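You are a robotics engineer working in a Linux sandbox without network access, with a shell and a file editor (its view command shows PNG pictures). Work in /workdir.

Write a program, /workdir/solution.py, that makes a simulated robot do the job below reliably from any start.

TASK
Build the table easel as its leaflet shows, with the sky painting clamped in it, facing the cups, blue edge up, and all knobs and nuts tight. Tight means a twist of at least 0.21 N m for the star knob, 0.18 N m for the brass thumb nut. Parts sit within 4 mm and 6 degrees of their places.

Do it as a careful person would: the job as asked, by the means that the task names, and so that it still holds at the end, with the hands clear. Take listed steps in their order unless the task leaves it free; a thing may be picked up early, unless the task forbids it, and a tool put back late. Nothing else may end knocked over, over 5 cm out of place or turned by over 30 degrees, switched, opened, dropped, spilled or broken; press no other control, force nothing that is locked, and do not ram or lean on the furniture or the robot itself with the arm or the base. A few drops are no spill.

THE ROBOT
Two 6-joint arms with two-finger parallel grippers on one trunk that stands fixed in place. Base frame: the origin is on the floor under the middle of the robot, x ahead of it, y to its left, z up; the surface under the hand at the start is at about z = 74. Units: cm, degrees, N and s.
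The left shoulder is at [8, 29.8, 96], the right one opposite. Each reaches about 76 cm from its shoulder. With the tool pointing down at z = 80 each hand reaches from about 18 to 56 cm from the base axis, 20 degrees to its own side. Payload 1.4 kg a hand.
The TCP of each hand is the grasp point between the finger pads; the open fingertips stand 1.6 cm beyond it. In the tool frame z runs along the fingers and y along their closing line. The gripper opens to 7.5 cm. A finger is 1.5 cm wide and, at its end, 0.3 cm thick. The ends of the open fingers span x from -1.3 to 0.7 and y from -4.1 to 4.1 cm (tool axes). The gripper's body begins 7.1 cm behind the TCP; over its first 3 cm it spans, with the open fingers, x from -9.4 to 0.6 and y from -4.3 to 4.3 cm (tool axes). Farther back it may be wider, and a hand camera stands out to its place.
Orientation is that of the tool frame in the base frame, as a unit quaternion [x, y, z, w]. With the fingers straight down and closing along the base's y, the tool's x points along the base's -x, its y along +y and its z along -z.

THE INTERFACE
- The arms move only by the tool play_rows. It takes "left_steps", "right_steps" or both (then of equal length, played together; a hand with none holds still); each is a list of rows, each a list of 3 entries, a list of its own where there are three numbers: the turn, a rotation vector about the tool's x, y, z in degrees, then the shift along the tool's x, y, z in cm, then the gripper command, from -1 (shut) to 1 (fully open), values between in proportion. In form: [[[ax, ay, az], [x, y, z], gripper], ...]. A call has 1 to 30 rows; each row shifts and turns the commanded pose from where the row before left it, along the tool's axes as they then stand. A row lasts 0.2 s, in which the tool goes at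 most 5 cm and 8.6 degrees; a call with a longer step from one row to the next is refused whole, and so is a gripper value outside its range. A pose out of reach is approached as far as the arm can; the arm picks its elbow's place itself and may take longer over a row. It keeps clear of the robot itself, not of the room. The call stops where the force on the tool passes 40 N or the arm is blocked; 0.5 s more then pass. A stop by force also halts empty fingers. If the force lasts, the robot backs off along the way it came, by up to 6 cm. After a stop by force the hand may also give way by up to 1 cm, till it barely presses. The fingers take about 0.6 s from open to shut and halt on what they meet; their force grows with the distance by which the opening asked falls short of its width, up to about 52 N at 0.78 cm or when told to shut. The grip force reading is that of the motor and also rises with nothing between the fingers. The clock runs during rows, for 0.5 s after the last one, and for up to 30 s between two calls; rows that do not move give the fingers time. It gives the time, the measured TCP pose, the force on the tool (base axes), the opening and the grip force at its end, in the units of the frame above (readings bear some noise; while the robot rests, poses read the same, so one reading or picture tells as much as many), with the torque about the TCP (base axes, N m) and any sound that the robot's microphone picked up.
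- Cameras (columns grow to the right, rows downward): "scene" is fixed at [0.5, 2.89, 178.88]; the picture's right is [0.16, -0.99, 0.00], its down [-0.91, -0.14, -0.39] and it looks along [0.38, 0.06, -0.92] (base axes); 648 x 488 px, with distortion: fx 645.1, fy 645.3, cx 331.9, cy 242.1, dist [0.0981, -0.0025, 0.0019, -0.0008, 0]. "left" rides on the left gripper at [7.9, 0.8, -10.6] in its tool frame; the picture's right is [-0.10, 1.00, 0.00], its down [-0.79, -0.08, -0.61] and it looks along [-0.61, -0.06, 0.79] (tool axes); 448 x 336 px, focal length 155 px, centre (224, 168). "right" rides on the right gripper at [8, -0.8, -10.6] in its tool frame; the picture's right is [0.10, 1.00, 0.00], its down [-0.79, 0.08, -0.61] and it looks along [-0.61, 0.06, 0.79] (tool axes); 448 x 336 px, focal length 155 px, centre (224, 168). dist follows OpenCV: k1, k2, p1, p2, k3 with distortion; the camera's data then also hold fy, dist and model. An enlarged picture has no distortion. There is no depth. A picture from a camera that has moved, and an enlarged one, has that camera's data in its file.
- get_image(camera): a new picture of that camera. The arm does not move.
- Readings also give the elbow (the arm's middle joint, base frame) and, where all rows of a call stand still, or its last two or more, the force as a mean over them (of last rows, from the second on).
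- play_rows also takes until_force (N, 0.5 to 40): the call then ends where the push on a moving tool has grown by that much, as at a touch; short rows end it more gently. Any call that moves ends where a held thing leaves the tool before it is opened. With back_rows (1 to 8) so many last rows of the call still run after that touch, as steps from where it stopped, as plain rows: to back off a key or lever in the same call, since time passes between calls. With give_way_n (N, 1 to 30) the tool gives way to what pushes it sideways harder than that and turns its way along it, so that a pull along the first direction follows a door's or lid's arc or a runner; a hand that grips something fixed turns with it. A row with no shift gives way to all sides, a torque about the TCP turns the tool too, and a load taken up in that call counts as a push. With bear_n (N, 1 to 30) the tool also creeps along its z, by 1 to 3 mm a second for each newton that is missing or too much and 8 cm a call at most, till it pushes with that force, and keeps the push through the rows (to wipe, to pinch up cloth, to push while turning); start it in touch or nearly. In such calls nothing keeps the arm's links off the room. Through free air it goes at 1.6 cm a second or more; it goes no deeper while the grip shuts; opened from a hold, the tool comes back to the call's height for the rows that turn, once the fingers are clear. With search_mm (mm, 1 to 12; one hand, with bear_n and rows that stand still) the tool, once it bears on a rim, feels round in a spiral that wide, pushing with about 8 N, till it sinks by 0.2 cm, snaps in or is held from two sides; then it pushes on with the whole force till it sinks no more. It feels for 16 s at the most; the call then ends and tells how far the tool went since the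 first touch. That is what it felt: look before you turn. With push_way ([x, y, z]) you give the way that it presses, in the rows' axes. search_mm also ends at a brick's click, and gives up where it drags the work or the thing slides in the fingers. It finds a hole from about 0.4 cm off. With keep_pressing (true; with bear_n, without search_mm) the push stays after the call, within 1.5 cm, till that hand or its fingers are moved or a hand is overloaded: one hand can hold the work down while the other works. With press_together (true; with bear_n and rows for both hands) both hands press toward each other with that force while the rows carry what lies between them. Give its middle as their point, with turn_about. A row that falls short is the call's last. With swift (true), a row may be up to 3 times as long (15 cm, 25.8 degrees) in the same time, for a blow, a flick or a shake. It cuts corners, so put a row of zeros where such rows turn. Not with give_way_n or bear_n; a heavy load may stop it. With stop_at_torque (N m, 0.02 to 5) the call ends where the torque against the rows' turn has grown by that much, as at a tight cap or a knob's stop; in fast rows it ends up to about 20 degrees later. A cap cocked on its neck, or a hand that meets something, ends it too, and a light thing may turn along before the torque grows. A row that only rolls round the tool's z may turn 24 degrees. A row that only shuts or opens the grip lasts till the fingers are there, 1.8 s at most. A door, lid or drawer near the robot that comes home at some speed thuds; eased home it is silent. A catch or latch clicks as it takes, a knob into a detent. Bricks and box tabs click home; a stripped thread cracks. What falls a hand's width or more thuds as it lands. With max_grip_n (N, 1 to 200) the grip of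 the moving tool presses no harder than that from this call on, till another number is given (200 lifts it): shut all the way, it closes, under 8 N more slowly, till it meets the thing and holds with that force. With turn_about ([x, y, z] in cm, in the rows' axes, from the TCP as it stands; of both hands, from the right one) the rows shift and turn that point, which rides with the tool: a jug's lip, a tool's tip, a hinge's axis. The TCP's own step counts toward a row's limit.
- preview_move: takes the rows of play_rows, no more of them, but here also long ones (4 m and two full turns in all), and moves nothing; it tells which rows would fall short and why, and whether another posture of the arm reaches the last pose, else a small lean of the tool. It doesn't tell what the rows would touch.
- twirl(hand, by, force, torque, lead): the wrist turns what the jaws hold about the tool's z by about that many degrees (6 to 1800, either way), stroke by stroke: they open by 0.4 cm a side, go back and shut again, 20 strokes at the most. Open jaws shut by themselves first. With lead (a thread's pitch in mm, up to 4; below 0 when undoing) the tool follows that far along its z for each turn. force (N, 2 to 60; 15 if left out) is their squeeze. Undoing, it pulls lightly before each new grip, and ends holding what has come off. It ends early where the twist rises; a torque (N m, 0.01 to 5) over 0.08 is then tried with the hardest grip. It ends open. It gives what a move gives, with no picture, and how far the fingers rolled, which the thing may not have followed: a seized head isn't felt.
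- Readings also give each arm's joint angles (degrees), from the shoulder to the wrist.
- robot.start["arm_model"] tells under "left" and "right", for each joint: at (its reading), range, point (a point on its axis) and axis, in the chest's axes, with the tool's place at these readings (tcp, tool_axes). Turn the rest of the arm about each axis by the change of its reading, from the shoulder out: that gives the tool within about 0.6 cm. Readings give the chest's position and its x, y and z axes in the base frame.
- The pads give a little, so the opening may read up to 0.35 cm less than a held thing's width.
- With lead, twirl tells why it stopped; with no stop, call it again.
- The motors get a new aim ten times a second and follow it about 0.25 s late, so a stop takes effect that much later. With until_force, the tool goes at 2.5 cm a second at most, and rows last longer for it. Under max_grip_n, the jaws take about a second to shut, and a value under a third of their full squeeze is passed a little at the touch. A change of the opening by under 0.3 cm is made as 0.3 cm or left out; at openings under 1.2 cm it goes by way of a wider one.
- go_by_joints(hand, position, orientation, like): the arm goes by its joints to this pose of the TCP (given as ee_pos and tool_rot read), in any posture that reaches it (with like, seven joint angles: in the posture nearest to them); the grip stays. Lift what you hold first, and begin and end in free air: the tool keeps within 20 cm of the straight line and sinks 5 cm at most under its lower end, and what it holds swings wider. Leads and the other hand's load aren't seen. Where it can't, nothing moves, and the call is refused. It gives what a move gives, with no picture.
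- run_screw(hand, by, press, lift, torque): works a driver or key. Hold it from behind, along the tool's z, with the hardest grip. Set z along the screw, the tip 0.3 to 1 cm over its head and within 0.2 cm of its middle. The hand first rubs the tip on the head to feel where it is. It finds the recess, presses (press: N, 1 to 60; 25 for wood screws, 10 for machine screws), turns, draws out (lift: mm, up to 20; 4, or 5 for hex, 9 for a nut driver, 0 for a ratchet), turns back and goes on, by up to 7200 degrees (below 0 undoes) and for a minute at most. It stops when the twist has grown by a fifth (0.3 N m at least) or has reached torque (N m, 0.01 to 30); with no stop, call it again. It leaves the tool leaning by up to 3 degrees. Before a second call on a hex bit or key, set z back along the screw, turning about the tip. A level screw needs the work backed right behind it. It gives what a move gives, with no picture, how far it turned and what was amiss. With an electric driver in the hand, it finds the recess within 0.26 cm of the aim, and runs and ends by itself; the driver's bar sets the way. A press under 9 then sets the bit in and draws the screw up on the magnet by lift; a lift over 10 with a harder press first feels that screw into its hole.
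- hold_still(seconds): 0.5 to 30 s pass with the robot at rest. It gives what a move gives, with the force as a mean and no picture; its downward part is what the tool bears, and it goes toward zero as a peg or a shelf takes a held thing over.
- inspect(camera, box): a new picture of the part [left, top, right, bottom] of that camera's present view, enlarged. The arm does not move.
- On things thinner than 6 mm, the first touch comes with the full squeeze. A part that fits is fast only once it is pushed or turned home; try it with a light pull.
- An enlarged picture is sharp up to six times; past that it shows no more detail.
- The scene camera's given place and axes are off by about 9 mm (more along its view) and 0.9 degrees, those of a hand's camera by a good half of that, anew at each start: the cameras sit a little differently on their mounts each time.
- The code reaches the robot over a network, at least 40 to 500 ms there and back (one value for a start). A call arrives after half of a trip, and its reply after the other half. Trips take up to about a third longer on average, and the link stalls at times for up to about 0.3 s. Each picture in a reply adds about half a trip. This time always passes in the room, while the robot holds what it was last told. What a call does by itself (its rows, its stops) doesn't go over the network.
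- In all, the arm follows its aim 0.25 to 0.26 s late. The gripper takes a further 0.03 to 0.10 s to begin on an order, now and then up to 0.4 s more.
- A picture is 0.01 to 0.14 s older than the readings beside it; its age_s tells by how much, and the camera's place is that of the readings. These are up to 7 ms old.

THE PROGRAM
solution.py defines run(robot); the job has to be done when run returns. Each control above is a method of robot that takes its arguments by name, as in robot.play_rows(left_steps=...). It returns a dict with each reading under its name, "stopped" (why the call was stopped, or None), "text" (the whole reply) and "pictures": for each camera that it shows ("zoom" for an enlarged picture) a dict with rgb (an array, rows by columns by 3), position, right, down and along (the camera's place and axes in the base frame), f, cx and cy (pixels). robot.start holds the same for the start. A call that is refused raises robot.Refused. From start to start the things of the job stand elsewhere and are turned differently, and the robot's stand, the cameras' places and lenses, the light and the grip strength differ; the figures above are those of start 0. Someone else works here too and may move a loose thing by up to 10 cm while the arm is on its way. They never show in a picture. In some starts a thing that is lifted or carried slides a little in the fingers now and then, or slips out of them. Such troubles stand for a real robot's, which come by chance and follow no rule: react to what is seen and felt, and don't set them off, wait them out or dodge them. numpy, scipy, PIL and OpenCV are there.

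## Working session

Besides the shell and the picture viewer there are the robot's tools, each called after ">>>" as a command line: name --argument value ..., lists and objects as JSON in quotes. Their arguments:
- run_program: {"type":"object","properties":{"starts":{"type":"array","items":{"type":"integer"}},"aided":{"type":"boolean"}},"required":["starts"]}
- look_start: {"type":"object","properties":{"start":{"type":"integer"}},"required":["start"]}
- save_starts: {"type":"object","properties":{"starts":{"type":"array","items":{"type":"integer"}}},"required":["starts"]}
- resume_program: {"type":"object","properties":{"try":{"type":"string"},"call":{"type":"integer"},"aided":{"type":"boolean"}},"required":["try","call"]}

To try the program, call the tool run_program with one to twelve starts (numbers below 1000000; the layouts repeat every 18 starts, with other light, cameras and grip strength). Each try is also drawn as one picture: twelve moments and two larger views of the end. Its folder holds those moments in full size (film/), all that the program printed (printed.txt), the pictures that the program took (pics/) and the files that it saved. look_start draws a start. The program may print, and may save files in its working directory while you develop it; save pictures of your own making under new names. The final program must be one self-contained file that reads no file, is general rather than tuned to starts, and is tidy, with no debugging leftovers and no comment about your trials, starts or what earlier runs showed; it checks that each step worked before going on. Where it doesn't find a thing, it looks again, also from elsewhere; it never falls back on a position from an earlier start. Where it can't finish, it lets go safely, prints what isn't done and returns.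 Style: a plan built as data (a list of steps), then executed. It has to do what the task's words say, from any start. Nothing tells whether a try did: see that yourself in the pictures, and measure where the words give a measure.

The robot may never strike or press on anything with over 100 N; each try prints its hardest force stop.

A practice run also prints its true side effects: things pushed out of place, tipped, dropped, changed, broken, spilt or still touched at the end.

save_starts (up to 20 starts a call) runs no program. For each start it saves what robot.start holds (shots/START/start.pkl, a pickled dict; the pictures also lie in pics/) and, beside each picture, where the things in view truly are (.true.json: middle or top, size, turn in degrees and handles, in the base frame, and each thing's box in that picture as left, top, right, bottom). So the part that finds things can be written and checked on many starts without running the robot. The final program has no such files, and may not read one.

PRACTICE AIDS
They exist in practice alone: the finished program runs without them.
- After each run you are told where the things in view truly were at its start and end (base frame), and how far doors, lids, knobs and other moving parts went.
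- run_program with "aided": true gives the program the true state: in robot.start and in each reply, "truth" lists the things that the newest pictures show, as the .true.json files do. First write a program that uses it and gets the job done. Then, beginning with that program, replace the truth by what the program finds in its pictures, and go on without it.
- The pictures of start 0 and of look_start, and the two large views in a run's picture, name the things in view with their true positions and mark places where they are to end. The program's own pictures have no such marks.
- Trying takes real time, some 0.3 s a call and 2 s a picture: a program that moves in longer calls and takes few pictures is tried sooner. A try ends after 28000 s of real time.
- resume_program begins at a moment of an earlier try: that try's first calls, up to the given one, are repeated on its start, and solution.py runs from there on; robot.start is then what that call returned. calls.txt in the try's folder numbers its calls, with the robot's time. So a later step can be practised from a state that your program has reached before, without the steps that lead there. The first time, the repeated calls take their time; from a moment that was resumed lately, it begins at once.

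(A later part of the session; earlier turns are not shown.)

```bash
cd /workdir; cat src/a_geom.py src/b_shape.py src/c_parts.py
```

```text
import collections
import itertools
import math

import cv2
import numpy as np
from scipy.spatial import ConvexHull
from scipy.spatial.transform import Rotation

TABLE = 74.0
X, Y, Z = np.eye(3)


# ---------------------------------------------------------------- poses (4 x 4, cm)

def unit(v):
    v = np.asarray(v, float)
    return v / (np.linalg.norm(v, axis=-1, keepdims=True) + 1e-12)


def pose(R=None, p=(0, 0, 0)):
    T = np.eye(4)
    if R is not None:
        T[:3, :3] = R
    T[:3, 3] = p
    return T


def shift(x=0.0, y=0.0, z=0.0):
    return pose(None, (x, y, z))


def exp3(v):
    return cv2.Rodrigues(np.asarray(v, float))[0]


def log3(R):
    return Rotation.from_matrix(R).as_rotvec()


def turn(axis, degrees, about=(0, 0, 0)):
    R = exp3(np.asarray(axis, float) * math.radians(degrees))
    return pose(R, np.asarray(about, float) - R @ np.asarray(about, float))


def inv(T):
    return pose(T[:3, :3].T, -T[:3, :3].T @ T[:3, 3])


def apply(T, P):
    return np.asarray(P, float) @ T[:3, :3].T + T[:3, 3]


def twist(v):
    """The pose of a small step: three turns (rad), then three shifts."""
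    return pose(exp3(v[:3]), v[3:])


def untwist(T):
    return np.r_[log3(T[:3, :3]), T[:3, 3]]


def gap_between(A, B):
    """Distance (cm) and angle (degrees) between two poses."""
    v = untwist(inv(A) @ B)
    return float(np.linalg.norm(v[3:])), math.degrees(np.linalg.norm(v[:3]))


def blend(A, B, s):
    return A @ twist(s * untwist(inv(A) @ B))


def heading(T):
    return math.degrees(math.atan2(T[1, 0], T[0, 0]))


def lean(T):
    return math.degrees(math.acos(np.clip(T[2, 2], -1, 1)))


def wrap(degrees, period=360.0):
    return (degrees + period / 2) % period - period / 2


def on_table(x, y, yaw=0.0):
    return shift(x, y, TABLE) @ turn(Z, yaw)


DOWN = pose(np.diag([-1.0, 1.0, -1.0]))


def tool_at(p, yaw=0.0, pitch=0.0, sway=0.0):
    """The tool at p, turned by yaw about the vertical, its fingers swung forward by pitch and sideways by sway."""
    return shift(*p) @ turn(Z, yaw) @ turn(X, sway) @ turn(Y, -pitch) @ DOWN


# ---------------------------------------------------------------- the arm's kinematics

SIDE = {"left": 1.0, "right": -1.0}
CHEST = np.array([0.0, 0.0, 96.0])
UPPER, FORE, WRIST, HAND = 26.4, (24.5, 6.0), 7.4, (4.4, 16.63)
LIMITS = np.array([[-145.0, 145.0], [-88, 118], [24, 175], [-88, 88], [-88, 88], [-118, 118]])


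def spin(i, degrees):
    c, s = math.cos(math.radians(degrees)), math.sin(math.radians(degrees))
    T = np.eye(4)
    j, k = (i + 1) % 3, (i + 2) % 3
    T[j, j], T[j, k], T[k, j], T[k, k] = c, -s, s, c
    return T


def links(side, q):
    """The frames of the six joints and of the tool. Both arms count their angles the same way here."""
    F = [shift(*(CHEST + (6, 30 * SIDE[side], 0))) @ spin(2, q[0])]
    F.append(F[-1] @ shift(x=2) @ spin(1, q[1]))
    F.append(F[-1] @ shift(z=UPPER) @ spin(1, q[2] - 90))
    F.append(F[-1] @ shift(FORE[0], 0, FORE[1]) @ spin(1, q[3] - 90))
    F.append(F[-1] @ shift(z=-WRIST) @ spin(0, q[4]))
    F.append(F[-1] @ spin(2, q[5]))
    F.append(F[-1] @ shift(-HAND[0], 0, -HAND[1]) @ DOWN)
    return F


def forward(side, q):
    return links(side, q)[-1]


def inverse(side, T):
    """The elbow-up joint angles of tool poses; the limits are not checked, and the arm is straight for one too far."""
    R = T[..., :3, :3] @ DOWN[:3, :3]
    w = T[..., :3, 3] + R @ (HAND[0], 0, HAND[1]) - CHEST - (6, 30 * SIDE[side], 0)
    q0 = np.arctan2(w[..., 1], w[..., 0])
    c, s = np.cos(q0)[..., None], np.sin(q0)[..., None]
    ahead, aside = c * R[..., 0, :] + s * R[..., 1, :], c * R[..., 1, :] - s * R[..., 0, :]
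    pitch = np.arctan2(ahead[..., 2], R[..., 2, 2])
    r = np.hypot(w[..., 0], w[..., 1]) - 2 + WRIST * np.sin(pitch)
    z = w[..., 2] + WRIST * np.cos(pitch)
    fore = math.hypot(*FORE)
    bend = np.arccos(np.clip((r * r + z * z - UPPER ** 2 - fore ** 2) / (2 * UPPER * fore), -1, 1))
    q1 = np.arctan2(r, z) - np.arctan2(fore * np.sin(bend), UPPER + fore * np.cos(bend))
    q2 = bend + math.atan2(FORE[1], FORE[0])
    q4, q5 = -np.arcsin(np.clip(aside[..., 2], -1, 1)), np.arctan2(aside[..., 0], aside[..., 1])
    return np.degrees(np.stack([q0, q1, q2, (pitch - q1 - q2) % (2 * np.pi) - np.pi, q4, q5], -1))


def slack(q):
    """Degrees left to a joint limit, to the stretched elbow, or till the wrist is over the shoulder."""
    a = np.radians(np.cumsum(q[..., 1:4], -1))
    ahead = UPPER * np.sin(a[..., 0]) + FORE[0] * np.sin(a[..., 1]) - FORE[1] * np.cos(a[..., 1]) + WRIST * np.sin(a[..., 2])
    return np.minimum(np.minimum(q - LIMITS[:, 0], LIMITS[:, 1] - q).min(-1), 3 * (ahead - 6))


# ---------------------------------------------------------------- models of the things

class Shape:
    """Convex solids, which hide and obstruct, and the edges that a camera can see on them."""

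    STEP = 0.15

    def __init__(self):
        self.solids, self.barrels, self.corners = [], [], np.zeros((0, 3))
        self.points, self.tangents = np.zeros((0, 3)), np.zeros((0, 3))

    def solid(self, corners):
        corners = np.asarray(corners, float)
        planes = np.unique(np.round(ConvexHull(corners).equations, 5), axis=0)
        middle = (corners.min(0) + corners.max(0)) / 2
        self.solids.append((planes, middle, np.linalg.norm(corners - middle, axis=1).max(), corners))
        self.corners = np.vstack([self.corners, corners])
        return self

    def trace(self, points, tangents):
        self.points = np.vstack([self.points, points])
        self.tangents = np.vstack([self.tangents, unit(tangents)])
        return self

    def line(self, *path):
        for a, b in zip(np.array(path[:-1], float), np.array(path[1:], float)):
            n = max(1, round(np.linalg.norm(b - a) / self.STEP))
            self.trace(a + ((np.arange(n) + 0.5) / n)[:, None] * (b - a), np.tile(b - a, (n, 1)))
        return self

    def frame(self, xs, ys, z):
        return self.line(*[(xs[i], ys[j], z) for i, j in ((0, 0), (1, 0), (1, 1), (0, 1), (0, 0))])

    def ring(self, middle, radius, u=X, v=Y):
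        a = np.linspace(0, 2 * np.pi, max(16, round(2 * np.pi * radius / self.STEP)), endpoint=False)[:, None]
        return self.trace(middle + radius * (np.cos(a) * u + np.sin(a) * v), np.cos(a) * v - np.sin(a) * u)

    def box(self, xs, ys, zs):
        return self.solid(list(itertools.product(xs, ys, zs)))

    def block(self, xs, ys, zs):
        for x, y in itertools.product(xs, ys):
            self.line((x, y, zs[0]), (x, y, zs[1]))
        return self.frame(xs, ys, zs[0]).frame(xs, ys, zs[1]).box(xs, ys, zs)

    def bar(self, xs, section):
        """A straight piece along x with the given outline in y and z."""
        for x in xs:
            self.line(*[(x, y, z) for y, z in section + section[:1]])
        for y, z in section:
            self.line((xs[0], y, z), (xs[1], y, z))
        return self

    def cylinder(self, x, y, zs, radii, sides=14):
        a = np.linspace(0, 2 * np.pi, sides, endpoint=False)
        return self.solid([(x + r * np.cos(t), y + r * np.sin(t), z) for z, r in zip(zs, radii) for t in a])

    def barrel(self, x, y, zs, radius, top_radius=None):
        radii = (radius, top_radius or radius)
        self.barrels.append((x, y, zs, radii))
        return self.cylinder(x, y, zs, radii)

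    def outline(self, eye):
        """Edge points and their directions, with the flanks of round pieces as they appear from eye."""
        P, D = [self.points], [self.tangents]
        for x, y, zs, radii in self.barrels:
            far = math.hypot(eye[0] - x, eye[1] - y)
            if far > 1.3 * max(radii):
                n = max(2, round((zs[1] - zs[0]) / self.STEP))
                s = (np.arange(n) + 0.5) / n
                r = radii[0] + s * (radii[1] - radii[0])
                for way in (-1, 1):
                    a = math.atan2(eye[1] - y, eye[0] - x) + way * math.acos(radii[0] / far)
                    P.append(np.c_[x + r * math.cos(a), y + r * math.sin(a), zs[0] + s * (zs[1] - zs[0])])
                    D.append(np.tile(unit(P[-1][-1] - P[-1][0]), (n, 1)))
        return np.vstack(P), np.vstack(D)

    def cloud(self, spacing):
        """Points all over the solids' surface."""
        P = []
        for *_, corners in self.solids:
            for a, b, c in corners[ConvexHull(corners).simplices]:
                n = math.ceil(2 * np.linalg.norm([a - b, b - c, c - a], axis=1).max() / spacing)
                i, j = (k.reshape(-1, 1) / n for k in np.triu_indices(n + 1))
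                P.append(a + (j - i) * (b - a) + i * (c - a))
        P = np.vstack([self.corners] + P)
        first = np.unique(np.floor(P / spacing + 0.37), axis=0, return_index=True)[1]
        return np.unique(np.vstack([self.corners, P[first]]).round(3), axis=0)

    def hides(self, eye, P, inset):
        """Which of the points lie behind a solid, seen from eye."""
        hidden = np.zeros(len(P), bool)
        ray = P - eye
        length = np.linalg.norm(ray, axis=1) + 1e-9
        for planes, middle, radius, _ in self.solids:
            along = np.clip(ray @ (middle - eye) / length, 0, length)
            near = np.flatnonzero(np.linalg.norm(eye + ray * (along / length)[:, None] - middle, axis=1) < radius + 0.5)
            if len(near):
                start = planes[:, :3] @ eye + planes[:, 3] + inset
                rate = ray[near] @ planes[:, :3].T + 1e-12
                cross = -start / rate
                enter = np.where(rate < 0, cross, 0).max(1)
                hidden[near] |= np.maximum(enter, 0) < np.minimum(np.where(rate > 0, cross, 1).min(1), 1)
        return hidden

    def distance(self, P):
        """A lower bound of each point's distance from the solids."""
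        return np.min([(P @ planes[:, :3].T + planes[:, 3]).max(1) for planes, *_ in self.solids], axis=0)


def both(v, about=0.0):
    return about - v, about + v


class Body:
    """A shape at a pose, which may ride on another body."""

    def __init__(self, kind, shape, local, parent=None):
        self.kind, self.shape, self.local, self.parent = kind, shape, local, parent

    @property
    def T(self):
        return self.local if self.parent is None else self.parent.T @ self.local

    def place(self, T):
        self.local = T if self.parent is None else inv(self.parent.T) @ T

    def attach(self, parent):
        T = self.T
        self.parent = parent
        self.place(T)

    def bounds(self):
        corners = apply(self.T, self.shape.corners)
        return corners.min(0), corners.max(0)

    def chain(self):
        return [self] + (self.parent.chain() if self.parent else [])


# Each part's origin is the middle of its underside, x runs along it and its front is -y.
BOARD, BEAM, SOCKET = 2.0, 3.6, 3.0
STUD_X, STUD_Y, STUD_TOP = 10.0, 3.75, 7.0
POST_X, POST_TOP, POST_TIP, CROSS_HOLE = 5.0, 24.0, 26.2, 5.35
WELL_X, WELL_Y, WELL_DEPTH = 7.0, -4.0, 1.2
LEDGE, LEDGE_Y, CLAMP_Y = 2.2, 1.1, 1.0


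def part_shapes():
    base = Shape().block(both(12.5), both(7.25), (0.05, BOARD - 0.03))
    beam = Shape().block(both(12), both(2), (0, BEAM))
    ledge = Shape().bar(both(10.5), [(2.8, 0), (2.8, LEDGE), (-1.8, LEDGE), (-1.8, 3.97), (-2.8, 3.97), (-2.8, 0)])
    ledge.box(both(10.5), both(2.8), (0, LEDGE)).box(both(10.5), (-2.8, -1.8), (0, 3.97))
    clamp = Shape().bar(both(7.5), [(2.9, 0), (2.9, 2.3), (-2.9, 2.3), (-2.9, 0), (-2.25, 0), (-2.25, 0.7), (2.25, 0.7), (2.25, 0)])
    clamp.box(both(7.5), both(2.9), (0.7, 2.3)).box(both(7.5), (-2.9, -2.25), (0, 0.7)).box(both(7.5), (2.25, 2.9), (0, 0.7))
    rail = Shape().block(both(6.8), both(1.2), (0, 1.2))
    post = Shape().block(both(0.9), both(0.9), (0.15, 23.1)).frame(both(0.6), both(0.6), POST_TOP)
    post.solid([(a * w, b * w, z) for a in (-1, 1) for b in (-1, 1) for w, z in ((0.9, 23.1), (0.6, POST_TOP))])
    post.barrel(0, 0, (POST_TOP, POST_TIP - 0.1), 0.3).ring((0, 0, POST_TIP - 0.1), 0.28)
    for k in (-1, 1):
        base.barrel(k * STUD_X, STUD_Y, (BOARD, STUD_TOP - 0.15), 0.39).ring((k * STUD_X, STUD_Y, STUD_TOP - 0.15), 0.37)
        base.ring((k * WELL_X, WELL_Y, BOARD - 0.03), 2.12)
        beam.ring((k * STUD_X, 0, BEAM), 0.5).frame(both(0.93, k * POST_X), both(0.93), BEAM)
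        ledge.frame(both(0.93, k * POST_X), both(0.93, LEDGE_Y), LEDGE)
        clamp.frame(both(0.93, k * POST_X), both(0.93, CLAMP_Y), 2.3)
        rail.ring((k * POST_X, 0, 1.2), 0.56)
        post.ring((0, k * 0.9, CROSS_HOLE), 0.41, X, Z)
        for j in (-1, 1):
            post.line((k * 0.9, j * 0.9, 23.1), (k * 0.6, j * 0.6, POST_TOP))
    peg = Shape().barrel(0, 0, (0, 2.4), 0.39).barrel(0, 0, (2.4, 4.7), 0.7).ring((0, 0, 2.42), 0.7).ring((0, 0, 4.68), 0.68)
    cup = Shape().barrel(0, 0, (0, 3.3), 2.04, 2.07).ring((0, 0, 3.36), 2.17).ring((0, 0, 0.03), 2.04)
    nut = Shape().barrel(0, 0, (0.6, 1.4), 1.28).barrel(0, 0, (0, 0.6), 0.73)
    nut.ring((0, 0, 0.6), 1.28).ring((0, 0, 1.4), 1.28).ring((0, 0, 1.5), 0.31)
    knob = Shape().barrel(0, 0, (0.48, 1.45), 1.5).barrel(0, 0, (0, 0.48), 0.8)
    knob.ring((0, 0, 0.48), 1.5).ring((0, 0, 1.5), 1.47).ring((0, 0, 1.5), 0.4)
    painting = Shape().block(both(8.97), both(0.89), (0, 12.97))
    return {"base": base, "beam": beam, "knob": knob, "upright": post, "peg": peg, "ledge": ledge,
            "painting": painting, "clamp": clamp, "rail": rail, "nut": nut, "cup": cup}


SHAPES = part_shapes()


def finger_shape(way):
    """One finger in the tool's axes, its pad at y = 0."""
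    def piece(*corners):
        return shape.solid([(x, way * y, z) for x, ys, z in corners for y in ys])

    shape = Shape()
    shape.line(*[(x, way * y, z) for x, y, z in ((0.74, 2.28, -5.0), (0.72, 0.75, -1.29), (0.7, 0.27, 1.46), (0.62, 0.04, 1.55),
                                                 (-0.34, 0, 1.36), (-1.59, 0.01, 0.08), (-4.66, 0.21, -3.3))])
    piece((0.7, (0, 0.28), 1.55), (-0.35, (0, 0.25), 1.4), (0.72, (0, 0.75), -1.3), (-2.85, (0.1, 0.6), -1.3))
    piece((0.72, (0, 0.75), -1.3), (-2.85, (0.1, 0.6), -1.3), (0.74, (0.2, 2.2), -4.6), (-6.2, (0.2, 2.0), -4.6))
    piece((0.75, (0.2, 2.7), -4.6), (-9.5, (0.2, 2.7), -4.6), (0.75, (-0.5, 2.7), -7.1), (-9.5, (-0.5, 2.7), -7.1))
    return shape


def hand_shape():
    hand = Shape().box((-9.4, 0.75), both(4.3), (-9.0, -5.7)).box((-9.4, -6.8), both(1.7), (-11.6, -9.0))
    return hand.cylinder(-HAND[0], 0, (-19.5, -9.0), (3.1, 3.1), 10)


def lens_shape(mount):
    """The hand's camera and its boom, in the tool's axes."""
    cube = apply(mount, list(itertools.product(both(1.3), both(1.3), (-2.8, -0.3))))
    return Shape().solid(cube).solid([apply(mount, (0, 0, -1.6)) * (k, k, 1) + (0, y, z) for k in (0, 1)
                                      for y in both(0.7) for z in both(0.7)])


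FINGERS = {way: finger_shape(way) for way in (-1, 1)}
HAND_SHAPE = hand_shape()
LIMBS = [Shape().cylinder(0, 0, (-14, 4.5), (5, 5), 8),
         Shape().box(both(3), both(3.2), (0, 20)).box(both(3.8), both(4.2), (18, 30.2)),
         Shape().box((-3.5, 6), both(4.2), (-3.5, 9.5)).box((5, 24.5), both(3), (3, 9)),
         Shape().box((-3, 6), both(3.8), (-3.2, 3.2)).box((3, 10.3), both(3.2), (-10.6, -2)),
         Shape().box(both(3.2), both(3.2), (-3, 3))]
STAND = Shape().box((-14, 16.1), both(43.3), (78, 85.9)).cylinder(-4.4, 0.6, (83, 150), (4.5, 4.5), 8)
```

```bash
cd /workdir; cat src/d_view.py src/e_arm.py src/f_plan.py
```

```text
# ---------------------------------------------------------------- fitting models to pictures

def picture_pose(picture):
    R = np.c_[picture["right"], picture["down"], picture["along"]]
    return pose(Rotation.from_matrix(R).as_matrix(), picture["position"])


class View:
    """A picture with the body that took it."""

    def __init__(self, picture, camera):
        self.camera, self.rgb = camera, np.ascontiguousarray(picture["rgb"])
        self.f = np.array([picture["f"], picture.get("fy", picture["f"])])
        self.centre = np.array([picture["cx"], picture["cy"]]) - 0.5
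        self.size = np.array(self.rgb.shape[1::-1])
        if picture.get("dist") is not None:
            K = np.array([[self.f[0], 0, self.centre[0]], [0, self.f[1], self.centre[1]], [0, 0, 1]])
            self.rgb = cv2.undistort(self.rgb, K, np.asarray(picture["dist"], float))
        tone = cv2.GaussianBlur(np.sqrt(self.rgb.astype(np.float32) + 8), (0, 0), 0.8)
        self.gx = cv2.Scharr(tone, -1, 1, 0) / 32
        self.gy = cv2.Scharr(tone, -1, 0, 1) / 32
        self.grain = max(0.03, float(np.median(np.linalg.norm(self.gx, axis=2))))
        self.charts = {}

    def project(self, Q):
        """Pixels of points given in the camera's axes."""
        return Q[..., :2] / np.maximum(Q[..., 2:], 1e-3) * self.f + self.centre

    def pixels(self, P):
        return self.project(apply(inv(self.camera.T), P))

    def inside(self, U, border=3):
        return np.all((U >= border) & (U <= self.size - 1 - border), axis=-1)

    def rays(self, U):
        return np.concatenate([(U - self.centre) / self.f, np.ones(U.shape[:-1] + (1,))], -1) @ self.camera.T[:3, :3].T

    def ground(self, U, z):
        """Where the rays of these pixels meet the level z."""
        eye, rays = self.camera.T[:3, 3], self.rays(np.asarray(U, float))
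        return eye + rays * ((z - eye[2]) / np.minimum(rays[..., 2:], -1e-3))

    def hidden(self, P, screens, owner=None):
        eye, hidden = self.camera.T[:3, 3], np.zeros(len(P), bool)
        camera = inv(self.camera.T)
        U = self.project(apply(camera, P))
        for body in screens:
            if body.kind == "lens" and body.parent is self.camera.parent:
                continue
            T = body.T
            Q = apply(camera @ T, body.shape.corners)
            V = self.project(Q)
            if Q[:, 2].max() < 0 or Q[:, 2].min() > 1 and ((V.min(0) > U.max(0) + 5) | (V.max(0) < U.min(0) - 5)).any():
                continue
            back = inv(T)
            inset = 0.06 if body is owner else -0.15 if body.kind == "robot" else 0.03
            hidden |= body.shape.hides(apply(back, eye), apply(back, P), inset)
        return hidden

    def normals(self, T, P, D):
        """Pixels, unit normals and foreshortening of the edge points of a body at T."""
        M = inv(self.camera.T) @ T
        Q, E = apply(M, P), D @ M[:3, :3].T
        way = E[:, :2] - Q[:, :2] * (E[:, 2:] / np.maximum(Q[:, 2:], 1e-3))
        return self.project(Q), unit(np.c_[-way[:, 1], way[:, 0]]), np.linalg.norm(way, axis=1), Q

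    def visible(self, body, screens, spacing=3.0):
        """The body's edge points that this picture can show, thinned out to a few pixels apart."""
        T = body.T
        P, D = body.shape.outline(apply(inv(T), self.camera.T[:3, 3]))
        U, N, length, Q = self.normals(T, P, D)
        keep = np.flatnonzero(self.inside(U) & (Q[:, 2] > 2) & (length > 0.2))
        if len(keep):
            stride = np.cumsum(Shape.STEP * length[keep] * self.f[0] / Q[keep, 2] / spacing).astype(int)
            keep = keep[np.r_[True, np.diff(stride) > 0]]
            keep = keep[~self.hidden(apply(T, P[keep]), [body] + [s for s in screens if s is not body], body)]
        return P[keep], D[keep]

    def response(self, U, N):
        """How strongly the colour changes across the normals N (and not along them), in units of the grain."""
        at = U.astype(np.float32)
        gx, gy = (cv2.remap(g, at[..., 0], at[..., 1], cv2.INTER_LINEAR) for g in (self.gx, self.gy))
        nx, ny = N[:, None, 0, None], N[:, None, 1, None]
        across = np.linalg.norm(gx * nx + gy * ny, axis=2)
        return np.maximum(across - 0.7 * np.linalg.norm(gy * nx - gx * ny, axis=2), 0) / self.grain

    def edginess(self, U, N, blur):
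        """How much of an edge across N there is within about blur pixels of U: up to 1, and near 0 in clutter."""
        blur = min((1.2, 2.0, 3.0, 4.5, 6.5), key=lambda level: abs(level - blur))
        if blur not in self.charts:
            angles = np.arange(8) * np.pi / 8
            across = [np.linalg.norm(self.gx * math.cos(t) + self.gy * math.sin(t), axis=2) for t in angles]
            charts = [np.maximum(across[k] - 0.8 * across[k - 4], 0) / self.grain for k in range(8)]
            disc = cv2.getStructuringElement(cv2.MORPH_ELLIPSE, (2 * int(blur * 0.8) + 1,) * 2)
            charts = np.array([cv2.GaussianBlur(cv2.dilate(c / (c + 6), disc), (0, 0), 0.55 * blur) for c in charts])
            self.charts[blur] = np.pad(charts - 0.7 * charts.mean(0), ((0, 0), (1, 1), (1, 1)))
        at = np.clip(U + 1.5, 0, self.size + 1).astype(int)
        way = np.round(np.arctan2(N[..., 1], N[..., 0]) * 8 / np.pi).astype(int) % 8
        return self.charts[blur][way, at[..., 1], at[..., 0]]

    def edges_near(self, U, N, reach):
        """For each point, the offset along its normal to the likeliest edge, and that edge's weight."""
        steps = np.arange(-math.ceil(reach) - 1, math.ceil(reach) + 2, dtype=float)
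        line = U[:, None] + steps[None, :, None] * N[:, None]
        side = 1.2 * np.c_[-N[:, 1], N[:, 0]][:, None]
        S = (self.response(line - side, N) + self.response(line, N) + self.response(line + side, N)) / 3
        mid = S[:, 1:-1]
        peaks = np.where((mid >= S[:, :-2]) & (mid > S[:, 2:]) & (mid > 1.6), mid / (mid + 5), 0)
        best = (peaks * np.exp(-0.7 * (steps[1:-1] / reach) ** 2)).argmax(1)
        rows = np.arange(len(U))
        a, b, c = S[rows, best], S[rows, best + 1], S[rows, best + 2]
        offset = steps[best + 1] + np.clip(0.5 * (a - c) / np.minimum(a - 2 * b + c, -1e-6), -0.5, 0.5)
        return offset, np.minimum(peaks[rows, best] * 1.8, 1.0)

    def support(self, body, screens):
        """The share of the body's visible edge points that the picture confirms, and their number."""
        P, D = self.visible(body, screens)
        if len(P) < 4:
            return 0.0, 0
        U, N, _, Q = self.normals(body.T, P, D)
        tolerance = np.clip(0.07 * self.f[0] / np.median(Q[:, 2]), 1.0, 3.0)
        offset, weight = self.edges_near(U, N, tolerance + 0.5)
        return float(np.mean((weight > 0) & (np.abs(offset) < tolerance))), len(P)


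def play(turns=(0, 0, 0), shifts=(0, 0, 0)):
    """How far a body may be off: turns (degrees) and shifts (cm) along its parent's axes, as columns."""
    sigma = np.r_[np.radians(np.broadcast_to(turns, 3)), np.broadcast_to(shifts, 3)]
    return np.diag(sigma)[:, sigma > 0]


def pivot_of(body):
    """A held thing turns about the grasp point, all else about its own origin (given in the parent's axes)."""
    return np.zeros(3) if body.parent is not None and body.parent.kind == "tool" else body.local[:3, 3]


def nudged(local, pivot, step):
    return shift(*pivot) @ twist(step) @ shift(*-pivot) @ local


def pixel_rates(view, body, P, free):
    """How the pixels of a body's points move with the free numbers (points x 2 x numbers)."""
    C, world = view.camera.T, apply(body.T, P)
    Q = apply(inv(C), world)
    depth = np.maximum(Q[:, 2], 1.0)[:, None, None]
    slope = (C[:3, :2].T - Q[:, :2, None] / depth * C[:3, 2]) * view.f[:, None] / depth
    J = np.zeros((len(P), 2, next(iter(free.values())).shape[1]))
    for sign, chain in ((1, body.chain()), (-1, view.camera.chain())):
        for node in chain:
            if node in free:
                frame = node.parent.T if node.parent else np.eye(4)
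                arm = (world - apply(frame, pivot_of(node)))[:, None]
                rates = np.concatenate([np.cross(arm, slope) @ frame[:3, :3], slope @ frame[:3, :3]], 2)
                J += sign * (rates.reshape(-1, 6) @ free[node]).reshape(J.shape)
    return J


def rough_fit(seen, free, rng):
    """Search the widest directions of the doubt by trial, where it is too wide for following the nearest edges."""
    keep = 500 / max(500, sum(len(item[2]) for item in seen))
    sets = []
    for view, body, P, D in seen:
        some = rng.random(len(P)) < max(keep, 20 / len(P))
        U, N, *_ = view.normals(body.T, P[some], D[some])
        sets.append((view, U, N, pixel_rates(view, body, P[some], free)))
    J = np.concatenate([item[3] for item in sets])
    _, sizes, ways = np.linalg.svd(J.reshape(-1, J.shape[2]) / math.sqrt(len(J)), full_matrices=False)
    sizes, ways = sizes[:7], ways[:7]
    if sizes[0] < 2.0:
        return np.zeros(J.shape[2])
    trials, blur = np.r_[np.zeros((1, len(sizes))), 1.25 * rng.normal(size=(4000, len(sizes)))], min(6.0, max(1.5, sizes[0] / 2.5))
    while True:
        scores = -0.004 * (trials ** 2).sum(1)
        for view, U, N, rates in sets:
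            scores += view.edginess(U + np.einsum("pik,tk->tpi", rates @ ways.T, trials), N, blur).sum(1) / len(J)
        trials = trials[np.argsort(-scores)[:25]]
        if blur < 1.3:
            return trials[0] @ ways
        trials = np.r_[trials, np.repeat(trials, 40, 0) + rng.normal(size=(1000, len(sizes))) * np.minimum(0.7, 0.6 * blur / sizes)]
        blur = max(1.2, blur * 0.65)


def fit(views, targets, free, screens, reaches=(4, 3, 2.5, 2, 1.5), rng=None):
    """Move the free bodies till the targets' edges lie on those in the views.

    free tells each body's step for a common row of numbers, each of which is expected to be about 1 in size.
    Returns these numbers and their covariance."""
    def move():
        for body, basis in free.items():
            body.local = nudged(*first[body], basis @ a)

    def sight():
        seen = [(view, body, *view.visible(body, screens)) for view in views for body in targets]
        return [item for item in seen if len(item[2]) >= 4]

    first = {body: (body.local, pivot_of(body)) for body in free}
    n = next(iter(free.values())).shape[1]
    a, H = np.zeros(n), np.eye(n)
    seen = sight()
    if seen and rng is not None:
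        a = rough_fit(seen, free, rng)
        move()
    for k, reach in enumerate(reaches):
        if k == 2 or (k == 0 and a.any()):
            seen = sight()
        terms = []
        for view, body, P, D in seen:
            U, N, *_ = view.normals(body.T, P, D)
            offset, weight = view.edges_near(U, N, reach)
            terms.append((offset, weight * view.inside(U, 1), np.einsum("pi,pik->pk", N, pixel_rates(view, body, P, free))))
        if not terms:
            break
        r, w, J = (np.concatenate(part) for part in zip(*terms))
        step = np.zeros(n)
        for scale in (0.8, 0.5, 0.35, 0.3):
            W = w / (1 + ((r - J @ step) / (scale * reach)) ** 2) ** 2 / (0.6 + 0.25 * reach) ** 2
            H = J.T @ (J * W[:, None]) + np.eye(n)
            step = np.linalg.solve(H, J.T @ (W * r) - a)
        a = a + step
        move()
    return a, np.linalg.inv(H)


# ---------------------------------------------------------------- an arm as it truly stands

JOINT_AXES = (2, 1, 1, 1, 0, 2)
WEIGHTS = ((1, (0, 0, 15), 1.3), (2, (14, 0, 5), 1.0), (3, (4, 0, -4), 0.5), (6, (-4, 0, -9), 0.8))
ERRORS, PASSING = 28, slice(22, 28)
FINGER_CLOUDS = {way: FINGERS[way].cloud(0.8) for way in FINGERS}
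LIMB_CLOUDS = {2: LIMBS[2].cloud(3.0), 3: LIMBS[3].cloud(2.2)}


def error_terms(F):
    """How the tool is turned and shifted from its reading by one standard deviation of each of the arm's errors.

    They are: the joints' zeros, their sag, the hand's seat, the stand's, and a rest that passes as the arm moves."""
    R, p = F[6][:3, :3], F[6][:3, 3]
    axes = np.array([frame[:3, k] for frame, k in zip(F, JOINT_AXES)])
    origins = np.array([frame[:3, 3] for frame in F[:6]])
    J = np.r_[axes.T, np.cross(axes, p - origins).T]
    centres = np.array([apply(F[i], c) for i, c, _ in WEIGHTS])
    borne = np.triu(np.ones((4, 4))) * [mass for *_, mass in WEIGHTS]
    arms = borne @ centres - borne.sum(1)[:, None] * origins[1:5]
    torques = 0.098 * (arms[:, 0] * axes[1:5, 1] - arms[:, 1] * axes[1:5, 0])
    return np.hstack([J * math.radians(1.7), J[:, 1:5] * torques * np.radians([0.3, 0.3, 1, 1]),
                      np.kron(np.diag([math.radians(1.5), 0.35]), R), play(1.0, 0.35), play(0.25, 0.12)])


class Arm:
    """One arm: its readings, what is known of their errors, and its bodies."""

    def __init__(self, side, mount):
        self.side, self.errors = side, np.zeros(ERRORS)
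        self.reading, self.gap, self.grip, self.load = np.eye(4), 7.5, 1.0, None
        self.tool = Body("tool", None, np.eye(4))
        self.camera = Body("camera", None, mount, self.tool)
        self.fingers = [Body("robot", FINGERS[way], np.eye(4), self.tool) for way in (-1, 1)]
        self.hand = [Body("robot", HAND_SHAPE, np.eye(4), self.tool), Body("lens", lens_shape(mount), np.eye(4), self.tool)]
        self.limbs = [Body("robot", shape, np.eye(4)) for shape in LIMBS]
        self.hand_cloud = np.vstack([body.shape.cloud(1.3) for body in self.hand])

    @property
    def q(self):
        return inverse(self.side, self.reading)

    def bodies(self):
        return self.fingers + self.hand + self.limbs

    def tool_of(self, F):
        return nudged(F[6], F[6][:3, 3], error_terms(F) @ self.errors)

    def update(self):
        F = links(self.side, self.q)
        self.tool.local = self.tool_of(F)
        for way, finger in zip((-1, 1), self.fingers):
            finger.local = shift(y=way * self.gap / 2)
        for limb, frame in zip(self.limbs, F):
            limb.local = frame

    def joints_for(self, T, rounds=2):
        """The joint readings with which the tool is truly at T."""
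        aim, q = T, inverse(self.side, T)
        for _ in range(rounds):
            aim = aim @ inv(self.tool_of(links(self.side, q))) @ T
            q = inverse(self.side, aim)
        return q

    def room(self, qs, gap, obstacles, load=None, floor=TABLE):
        """The least clearance (cm) of the arm, and of points that it carries, over these postures."""
        fingers = np.vstack([FINGER_CLOUDS[way] + (0, way * gap / 2, 0) for way in (-1, 1)])
        carried = np.vstack([fingers, self.hand_cloud] + ([] if load is None else [load]))
        pad = np.r_[0.06 * (1.55 - fingers[:, 2]), np.full(len(self.hand_cloud), 0.5), np.zeros(0 if load is None else len(load)),
                    np.full(sum(map(len, LIMB_CLOUDS.values())), 0.5)]
        clouds, least = [], 9.0
        for q in qs:
            F = links(self.side, q)
            hand = apply(self.tool_of(F), carried)
            clouds += [hand] + [apply(F[i], cloud) for i, cloud in LIMB_CLOUDS.items()]
            for i in range(3):
                least = min(least, LIMBS[i].distance(apply(inv(F[i]), hand[len(fingers)::3])).min() + 1.0)
        return min(least, clearance(np.vstack(clouds), obstacles, np.tile(pad, len(qs)), floor))


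def distances(P, obstacles):
    """How far each point keeps from the obstacles; from 3.5 cm on, all is one."""
    d = np.full(len(P), 3.5)
    low, high = P.min(0) - 3.5, P.max(0) + 3.5
    for body in obstacles:
        lo, hi = body.bounds()
        if np.all(lo < high) and np.all(hi > low):
            near = np.flatnonzero(P[:, 2] < hi[2] + 3.5)
            for k in (0, 1):
                near = near[np.abs(P[near, k] - (lo[k] + hi[k]) / 2) < (hi[k] - lo[k]) / 2 + 3.5]
            if len(near):
                d[near] = np.minimum(d[near], body.shape.distance(apply(inv(body.T), P[near])))
    return d


def clearance(P, obstacles, pad=0.0, floor=TABLE):
    """How far the points keep from the floor level and the obstacles, less their pads."""
    return float((np.minimum(distances(P, obstacles), P[:, 2] - floor) - pad).min())


class Doubt:
    """The joint covariance of all that is estimated: poses of bodies and errors of arms."""

    def __init__(self):
        self.spans, self.P = {}, np.zeros((0, 0))

    def reset(self, key, basis):
        if key not in self.spans:
            self.spans[key] = slice(len(self.P), len(self.P) + len(basis))
            self.P = np.pad(self.P, (0, len(basis)))
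        self.P[self.spans[key]] = self.P[:, self.spans[key]] = 0
        self.widen(key, basis)

    def widen(self, key, basis):
        self.P[self.spans[key], self.spans[key]] += basis @ basis.T

    def fade(self, arm, keep):
        """The passing part of an arm's error is renewed as the arm moves."""
        rows = np.arange(len(self.P))[self.spans[arm]][PASSING]
        arm.errors[PASSING] *= keep
        self.P[rows] *= keep
        self.P[:, rows] *= keep
        self.P[rows, rows] += 1 - keep ** 2

    def freedom(self, bodies, arms):
        """The steps of these bodies and of the arms' tools for a row of unit numbers, and the whole state's steps."""
        A = np.zeros((len(bodies) + len(arms), 6, len(self.P)))
        for rows, key in zip(A, bodies + arms):
            rows[:, self.spans[key]] = error_terms(links(key.side, key.q)) if key in arms else np.eye(6)
        A = A.reshape(-1, len(self.P))
        sizes, ways = np.linalg.eigh(A @ self.P @ A.T)
        sizes, ways = np.sqrt(sizes[sizes > 1e-10]), ways[:, sizes > 1e-10]
        steps = (ways * sizes).reshape(-1, 6, len(sizes))
        return dict(zip(bodies + [arm.tool for arm in arms], steps)), self.P @ A.T @ ways / sizes

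    def accept(self, gain, a, spread):
        change = gain @ a
        self.P -= gain @ (np.eye(len(a)) - spread) @ gain.T
        for key, span in self.spans.items():
            if isinstance(key, Arm):
                key.errors += change[span]
                key.update()
            else:
                key.local = nudged(key.local, pivot_of(key), change[span])


# ---------------------------------------------------------------- finding a way for an arm

JOINT_PACE = np.array([1.0, 1.0, 0.8, 0.5, 0.45, 0.3])


def between(a, b, step=3.0):
    n = max(1, math.ceil(np.abs((b - a) * JOINT_PACE).max() / step))
    return [a + (b - a) * (k + 1) / n for k in range(n)]


def line_of(A, B, cm=1.5, degrees=5.0):
    """Poses on the straight way from A to B, without A."""
    far, angle = gap_between(A, B)
    n = max(1, math.ceil(far / cm), math.ceil(angle / degrees))
    return [blend(A, B, (k + 1) / n) for k in range(n)]


def find_way(arm, goal, obstacles, rng, margin=1.8):
    """Postures that lead from the present one to the goal and keep the margin, or as much of it as the ends do."""
    start, gap = arm.q, max(arm.gap, 3.75 * (1 + arm.grip) if arm.load is None else 0)
    load = None if arm.load is None else apply(arm.load.local, arm.load.shape.cloud(1.0))
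    ends = [(q, arm.room([q], gap, obstacles, load) - 0.25) for q in (start, goal)]

    def free(a, b):
        qs = between(a, b)
        needs = np.array([min([margin] + [room + 0.07 * max(0, np.abs((q - end) * JOINT_PACE).max() - 2) for end, room in ends])
                          for q in qs]).round(1)
        for need in np.unique(needs)[::-1]:
            some = [q for q, n in zip(qs, needs) if n == need]
            if any(arm.room(some[k::3], gap, obstacles, load) < need for k in range(min(3, len(some)))):
                return False
        return True

    def shortened(way):
        short = [way[0]]
        while len(way) > 1:
            k = next((k for k in range(len(way) - 1, 1, -1) if free(way[0], way[k])), 1)
            way = way[k:]
            short.append(way[0])
        return short

    def eased(q):
        """Postures that raise the hand or draw it back."""
        T = forward(arm.side, q)
        ways = [shift(z=h) @ T for h in (4, 9, 16)] + [shift(z=h) @ T @ shift(z=-6) for h in (0, 6)]
        return [p for p in (inverse(arm.side, W) for W in ways) if slack(p) > 2]

    if free(start, goal):
        return [start, goal]
    trees = [[[q]] + [[q, p] for p in eased(q) if free(q, p)] for q in (start, goal)]
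    pairs = sorted(itertools.product(*trees), key=lambda pair: pair[0][-1][1] + pair[0][-1][2] + pair[1][-1][1] + pair[1][-1][2])
    for a, b in pairs[:6]:
        if free(a[-1], b[-1]):
            return shortened(a + b[::-1])
    for trial in range(300):
        wide = min(1.0, 0.3 + trial / 100)
        q = start + (goal - start) * rng.random() + rng.normal(size=6) * wide * (35, 30, 30, 35, 35, 40) - (0, 12, 12, 0, 0, 0)
        q = np.clip(q, LIMITS[:, 0] + 4, LIMITS[:, 1] - 4)
        if slack(q) < 3 or arm.room([q], gap, obstacles, load) < margin:
            continue
        joined = []
        for tree in trees:
            near = sorted(tree, key=lambda way: np.linalg.norm((way[-1] - q) * JOINT_PACE))[:2]
            way = next((way + [q] for way in near if free(way[-1], q)), None)
            if way:
                tree.append(way)
                joined.append(way)
        if len(joined) == 2:
            return shortened(joined[0] + joined[1][-2::-1])
    return None
```

```bash
cd /workdir; cat src/h_shop.py src/i_grasp.py
```

```text
# ---------------------------------------------------------------- the robot and what it knows

class Trouble(Exception):
    """A step did not go as it should."""


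LYING = play((0, 0, 1), (1, 1, 0))


def read_pose(reply, side):
    return pose(Rotation.from_quat(reply[side + "_tool_rot"]).as_matrix(), reply[side + "_ee_pos"])


def row(A, B, grip):
    step = untwist(inv(A) @ B)
    return [np.degrees(step[:3]).round(4).tolist(), step[3:].round(4).tolist(), grip]


def paced(poses, cm, degrees):
    """Rows' poses along a finely given way, with a gentle start and end."""
    lengths = np.cumsum([0] + [max(far / cm, angle / degrees, 1e-6) for far, angle in map(gap_between, poses, poses[1:])])
    n = math.ceil(lengths[-1] + 2) if lengths[-1] > 1 else 1
    speeds = np.minimum(np.minimum(np.arange(n) + 1, n - np.arange(n)) / 3, 1)
    marks = np.interp(np.cumsum(speeds) / speeds.sum() * lengths[-1], lengths, np.arange(len(poses)))
    return [blend(poses[k], poses[k + 1], m - k) for m in marks for k in [min(int(m), len(poses) - 2)]]


class Shop:
    """Moves the arms, takes pictures and keeps the model of the table in step with them."""

    def __init__(self, robot):
        start = robot.start
        self.robot, self.rng, self.doubt = robot, np.random.default_rng(0), Doubt()
        self.things, self.fixtures = [], [Body("robot", STAND, np.eye(4))]
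        self.scene = Body("camera", None, picture_pose(start["pictures"]["scene"]))
        self.doubt.reset(self.scene, play(0.7, 0.8))
        self.arms, self.lenses = [], {"scene": start["pictures"]["scene"]}
        for side in SIDE:
            arm = Arm(side, inv(read_pose(start, side)) @ picture_pose(start["pictures"][side]))
            arm.reading = arm.aim = read_pose(start, side)
            self.doubt.reset(arm, np.eye(ERRORS))
            self.doubt.reset(arm.camera, play(0.35, 0.4))
            self.arms.append(arm)
            self.lenses[side] = start["pictures"][side]
        self.read(start)

    def read(self, reply):
        for arm in self.arms:
            far, angle = gap_between(arm.reading, read_pose(reply, arm.side))
            arm.reading, arm.gap = read_pose(reply, arm.side), reply[arm.side + "_finger_gap"]
            self.doubt.fade(arm, math.exp(-far / 25 - angle / 50 - (0.06 if far > 0.03 else 0)))
            arm.update()
        return reply

    def other(self, arm):
        return self.arms[1 - self.arms.index(arm)]

    def obstacles(self, arm, but=()):
        things = [thing for thing in self.things if arm.load not in thing.chain() and thing not in but]
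        return things + self.fixtures + self.other(arm).bodies()

    def add(self, kind, T, doubt):
        thing = Body(kind, SHAPES[kind], T)
        self.things.append(thing)
        self.doubt.reset(thing, doubt)
        return thing

    # -- moving

    def play(self, arm, aims, **options):
        """Play rows through these commanded poses; tells why they stopped, if they did."""
        for k in range(0, len(aims), 30):
            some = aims[k:k + 30]
            rows = [row(A, B, arm.grip) for A, B in zip([arm.aim] + some, some)]
            reply = self.read(self.robot.play_rows(**{arm.side + "_steps": rows}, **options))
            arm.aim = arm.reading if reply["stopped"] else some[-1]
            note("play", arm.side, len(rows), options, reply)
            if reply["stopped"]:
                return reply["stopped"]
        return None

    def reading_for(self, arm, T):
        q = arm.joints_for(T)
        if slack(q) < -0.5:
            raise Trouble("a pose is out of the %s arm's reach" % arm.side)
        return forward(arm.side, q)

    def glide(self, arm, T, cm=1.0, degrees=4.0, **options):
        """Move the tool straight to T."""
        way = [arm.aim] + line_of(arm.aim, self.reading_for(arm, T), 50, 50)
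        return self.play(arm, paced(way, cm, degrees), **options)

    def settle(self, arm, T, cm=1.0, close=0.07):
        """Move the tool straight to T through free air, and make up for what it falls short."""
        if gap_between(arm.tool.T, T)[0] > 0.5 or gap_between(arm.tool.T, T)[1] > 2:
            if self.glide(arm, T, cm):
                raise Trouble("the %s hand was stopped" % arm.side)
        for _ in range(4):
            far, angle = gap_between(arm.tool.T, T)
            if far < close and angle < 6 * close:
                return
            aim = arm.aim @ twist(0.6 * untwist(inv(arm.tool.T) @ T))
            if gap_between(aim, arm.reading)[0] > 2 or self.play(arm, [aim]):
                break
        if gap_between(arm.tool.T, T)[0] > 0.5:
            raise Trouble("the %s hand falls short" % arm.side)

    def travel(self, arm, T):
        """Bring the tool to T round all that is in the way."""
        goal = inverse(arm.side, self.reading_for(arm, T))
        way = find_way(arm, goal, self.obstacles(arm), self.rng)
        if way is None:
            raise Trouble("there is no free way for the %s arm" % arm.side)
        arm.aim = arm.reading
        aims = []
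        for a, b in zip(way, way[1:]):
            poses = [forward(arm.side, q) for q in [a] + between(a, b, 1.5)]
            aims += paced(poses, *((3.5, 7.5) if arm.load is None else (2.5, 6.0)))
        if self.play(arm, aims) or gap_between(arm.reading, arm.aim)[0] > 3:
            raise Trouble("the %s arm was held up on its way" % arm.side)

    def open(self, arm, gap):
        arm.grip = float(np.clip(gap / 3.75 - 1, -1, 1))
        self.play(arm, [arm.aim])

    def shut(self, arm, force):
        arm.grip = -1.0
        self.play(arm, [arm.aim] * 2, max_grip_n=force)

    # -- looking

    def shoot(self, arm=None, around=None):
        """A picture of an arm's camera or of the scene camera; an enlarged one of the points around, if given."""
        name, camera = (arm.side, arm.camera) if arm else ("scene", self.scene)
        if around is None:
            return View(self.robot.get_image(camera=name)["pictures"][name], camera)
        lens = self.lenses[name]
        size = np.array(lens["rgb"].shape[1::-1])
        Q = apply(inv(camera.T), around)
        U = np.clip(Q[:, :2] / np.maximum(Q[:, 2:], 1) * lens["f"] + (lens["cx"], lens["cy"]), 0, size)
        half = size / 2 * np.clip(((np.ptp(U, axis=0) + 16) / size).max(), 0.22, 1)
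        middle = np.clip((U.min(0) + U.max(0)) / 2, half, size - half)
        box = np.r_[middle - half, middle + half].round().astype(int).tolist()
        return View(self.robot.inspect(camera=name, box=box)["pictures"]["zoom"], camera)

    def screens(self):
        return self.things + self.fixtures[:1] + [body for arm in self.arms for body in arm.bodies()]

    def supports(self, views, bodies):
        """For each body, the share of its visible edge that the views confirm, and how many points that is."""
        screens, shares = self.screens(), {}
        for body in bodies:
            each = np.array([view.support(body, screens) for view in views])
            shares[body] = (each[:, 0] @ each[:, 1] / max(1, each[:, 1].sum()), int(each[:, 1].sum()))
        return shares

    def study(self, views, targets=None):
        """Bring the model into line with these pictures. Returns the supports of the things in view."""
        arms = [arm for arm in self.arms if any(view.camera is arm.camera for view in views)]
        screens = self.screens()
        if targets is None:
            targets = [thing for thing in self.things if any(len(view.visible(thing, screens)[0]) >= 8 for view in views)]
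        for attempt in range(2):
            nodes = {node for body in targets + [view.camera for view in views] for node in body.chain()}
            bodies = [key for key in self.doubt.spans if key in nodes]
            free, gain = self.doubt.freedom(bodies, [arm for arm in self.arms if arm in arms or arm.tool in nodes])
            before = {body: body.local for body in free}
            a, spread = fit(views, targets, free, screens, rng=self.rng)
            if attempt == 0:
                shares = self.supports(views, targets)
            for body, local in before.items():
                body.local = local
            good = [body for body in targets if shares[body][0] > 0.4]
            if len(good) == len(targets) or attempt == 1:
                self.doubt.accept(gain, a, spread)
            if len(good) in (0, len(targets)):
                break
            targets = good
        note("study", views, shares, self)
        return shares

    def look(self, arm, around=None):
        for thing in self.things:
            if thing.parent is None:
                self.doubt.widen(thing, LYING * [0.1, 0.03, 0.03])
        return self.study([self.shoot(arm)] + ([] if around is None else [self.shoot(arm, around)]))


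# ---------------------------------------------------------------- choosing how to hold a part

class Grasp:
    """The tool in a part's axes, the part's width between the pads, the opening to come with, and a cost."""

    def __init__(self, pose, width, opening, cost):
        self.pose, self.width, self.opening, self.cost = pose, width, opening, cost


def pinch(point, pitch, level, depth=0.7):
    """The tool with the point between its pads, depth beyond the TCP, raised or lowered till the fingers reach the level."""
    G = tool_at(point, 0, pitch) @ shift(-0.1, 0, -depth)
    return shift(z=level - apply(G, FINGERS[1].corners)[:, 2].min()) @ G


def across(width, opening, places, level, pitches, extra=0):
    """Grasps across a part that lies along x, from both of its ends' sides; the first place and pitch are the best."""
    return [Grasp(turn(Z, yaw) @ pinch((x, 0, 0), pitch, level), width, opening,
                  extra + abs(x - places[0]) / 4 + abs(pitch - pitches[0]) / 30)
            for yaw in (0, 180) for x in places for pitch in pitches]


def about(width, opening, level, pitches, extra=0):
    """Grasps of a round part; the first pitch is the best."""
    return [Grasp(pinch((0, 0, 0), pitch, level), width, opening, extra + abs(pitch - pitches[0]) / 20) for pitch in pitches]


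def moved(T, grasps):
    return [Grasp(T @ g.pose, g.width, g.opening, g.cost) for g in grasps]


def turns(step):
    return np.array([turn(Z, angle) for angle in range(0, 360, step)])


ROUND, TWO_WAYS, ONE_WAY = turns(15), turns(180), turns(360)
LAID = turn(X, 90) @ turn(Z, 90)
Handling = collections.namedtuple("Handling", "turns squeeze grasps")
HANDLING = {
    "base": Handling(ONE_WAY, 60, moved(shift(0, STUD_Y, BOARD), across(4, 5.6, (0,), 0.6, (0, 15, -15, 30)))),
    "beam": Handling(TWO_WAYS, 60, across(4, 5.0, (0,), 1.4, (0, 15, 30, -15))[:4]),
    "knob": Handling(ROUND, 60, about(3.05, 4.4, 0.25, (0, 15, 30, 45))),
    "upright": Handling(TWO_WAYS, 60, [Grasp(LAID @ pinch((z, 0, 0), pitch, -0.55), 1.8, 2.6, abs(z - 9) / 3 + abs(pitch + 20) / 15)
                                       for z in (9, 11, 13) for pitch in (-30, -20, -12, 0)]),
    "peg": Handling(ROUND, 60, about(1.4, 2.8, 3.05, (-30, -42, -20, -10, 0, 15, 30, 45))),
    "ledge": Handling(ONE_WAY, 60, across(5.6, 6.8, (-8.9,), 0.2, (47, 43, 51)) + across(5.6, 6.8, (0, -4), 0.3, (0, 20, -20))),
    "painting": Handling(ONE_WAY, 30, across(1.8, 3.4, (0, -4), 11.2, (20, 32, 45)) + across(1.8, 3.4, (-7.5,), 11.0, (45, 60), 2)),
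    "clamp": Handling(ONE_WAY, 60, across(5.8, 7.0, (0, -3, -5.5), 0.3, (15, 0, 30, 45))),
    "rail": Handling(TWO_WAYS, 60, across(2.4, 3.8, (0, -2.5, -5), 0.2, (15, 0, 30, 45))[:12]),
    "nut": Handling(ROUND, 60, about(2.6, 4.0, 0.3, (25, 35, 45, 12, 0))),
    "cup": Handling(ROUND, 12, about(4.2, 5.8, 1.6, (30, 45, 15, 0))),
}
NUDGE, YIELDING = 0.9, ("beam", "upright", "ledge", "clamp", "rail", "knob", "nut", "cup")
LIFT = np.array([shift(z=height) for height in (4.5, 2, 0)])
Option = collections.namedtuple("Option", "cost arm grasp pose")


def strain(arm, tools):
    """How hard runs of tool poses (along the last axis but two) are on the arm; infinite where it can't do them."""
    q = inverse(arm.side, tools)
    lens = (tools @ arm.camera.local[:, 3])[..., :3]
    barred = (STAND.distance(lens.reshape(-1, 3)).reshape(lens.shape[:-1]) < 1.5) | (lens[..., 2] < TABLE + 1.2)
    least = np.where(barred, -1, slack(q)).min(-1)
    return np.where(least < 0, np.inf, np.maximum(0, 30 - least) ** 2 / 120 + np.abs(q[..., -1, 4:]) @ (1 / 90, 1 / 200))


def ease(arm, held, kind, poses, offsets):
    """The cost of this grasp for each of the part's poses and each of its like turns, obstacles aside."""
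    return strain(arm, offsets @ (poses[..., None, :, :] @ HANDLING[kind].turns @ held.pose)[..., None, :, :])


def only_nudges(arm, qs, gap, obstacles):
    """Whether the fingertips go free, so that their sloping backs at most edge a loose part aside."""
    firm = [body for body in obstacles if body.parent or body.kind not in YIELDING]
    tips = np.vstack([cloud[cloud[:, 2] > 0.8] + (0, way * gap / 2, 0) for way, cloud in FINGER_CLOUDS.items()])
    tips = np.vstack([apply(arm.tool_of(links(arm.side, q)), tips) for q in qs])
    return clearance(tips, obstacles, floor=0) > 0.15 and arm.room(qs, gap, firm, floor=TABLE - 0.6) > 0


def best_turn(arm, held, kind, T, offsets, obstacles):
    """The best of the like turns of a part at T for this grasp, with the hand going through the offsets."""
    best, costs = Option(math.inf, arm, held, None), ease(arm, held, kind, T, offsets)
    for k in np.argsort(costs):
        if costs[k] >= best.cost:
            break
        qs = [arm.joints_for(offset @ T @ HANDLING[kind].turns[k] @ held.pose, 1) for offset in offsets]
        if slack(np.array(qs)).min() < 2:
            continue
        room = arm.room(qs[-1:], held.opening, obstacles, floor=TABLE - 0.6)
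        if room > -NUDGE:
            room = min(room, arm.room(qs[:-1], held.opening, obstacles, floor=TABLE - 0.6))
        cost = costs[k] + 4 * max(0, 0.7 - room)
        if cost < best.cost and (room > 0 or room > -NUDGE and only_nudges(arm, qs, held.opening, obstacles)):
            best = Option(cost, arm, held, T @ HANDLING[kind].turns[k])
    return best


def options(arms, kind, T, offsets, obstacles):
    """For each arm and grasp that can serve, the best way to hold a part at T."""
    found = (best_turn(arm, held, kind, T, offsets, obstacles) for arm in arms for held in HANDLING[kind].grasps)
    return {(option.arm, option.grasp): option for option in found if option.pose is not None}


def best_pair(picks, puts):
    """The cost, pick and put of the best grasp that serves at both ends."""
    pairs = [(picks[key].cost + puts[key].cost + key[1].cost, picks[key], puts[key]) for key in picks if key in puts]
    return min(pairs, key=lambda pair: pair[0], default=(math.inf, None, None))
```

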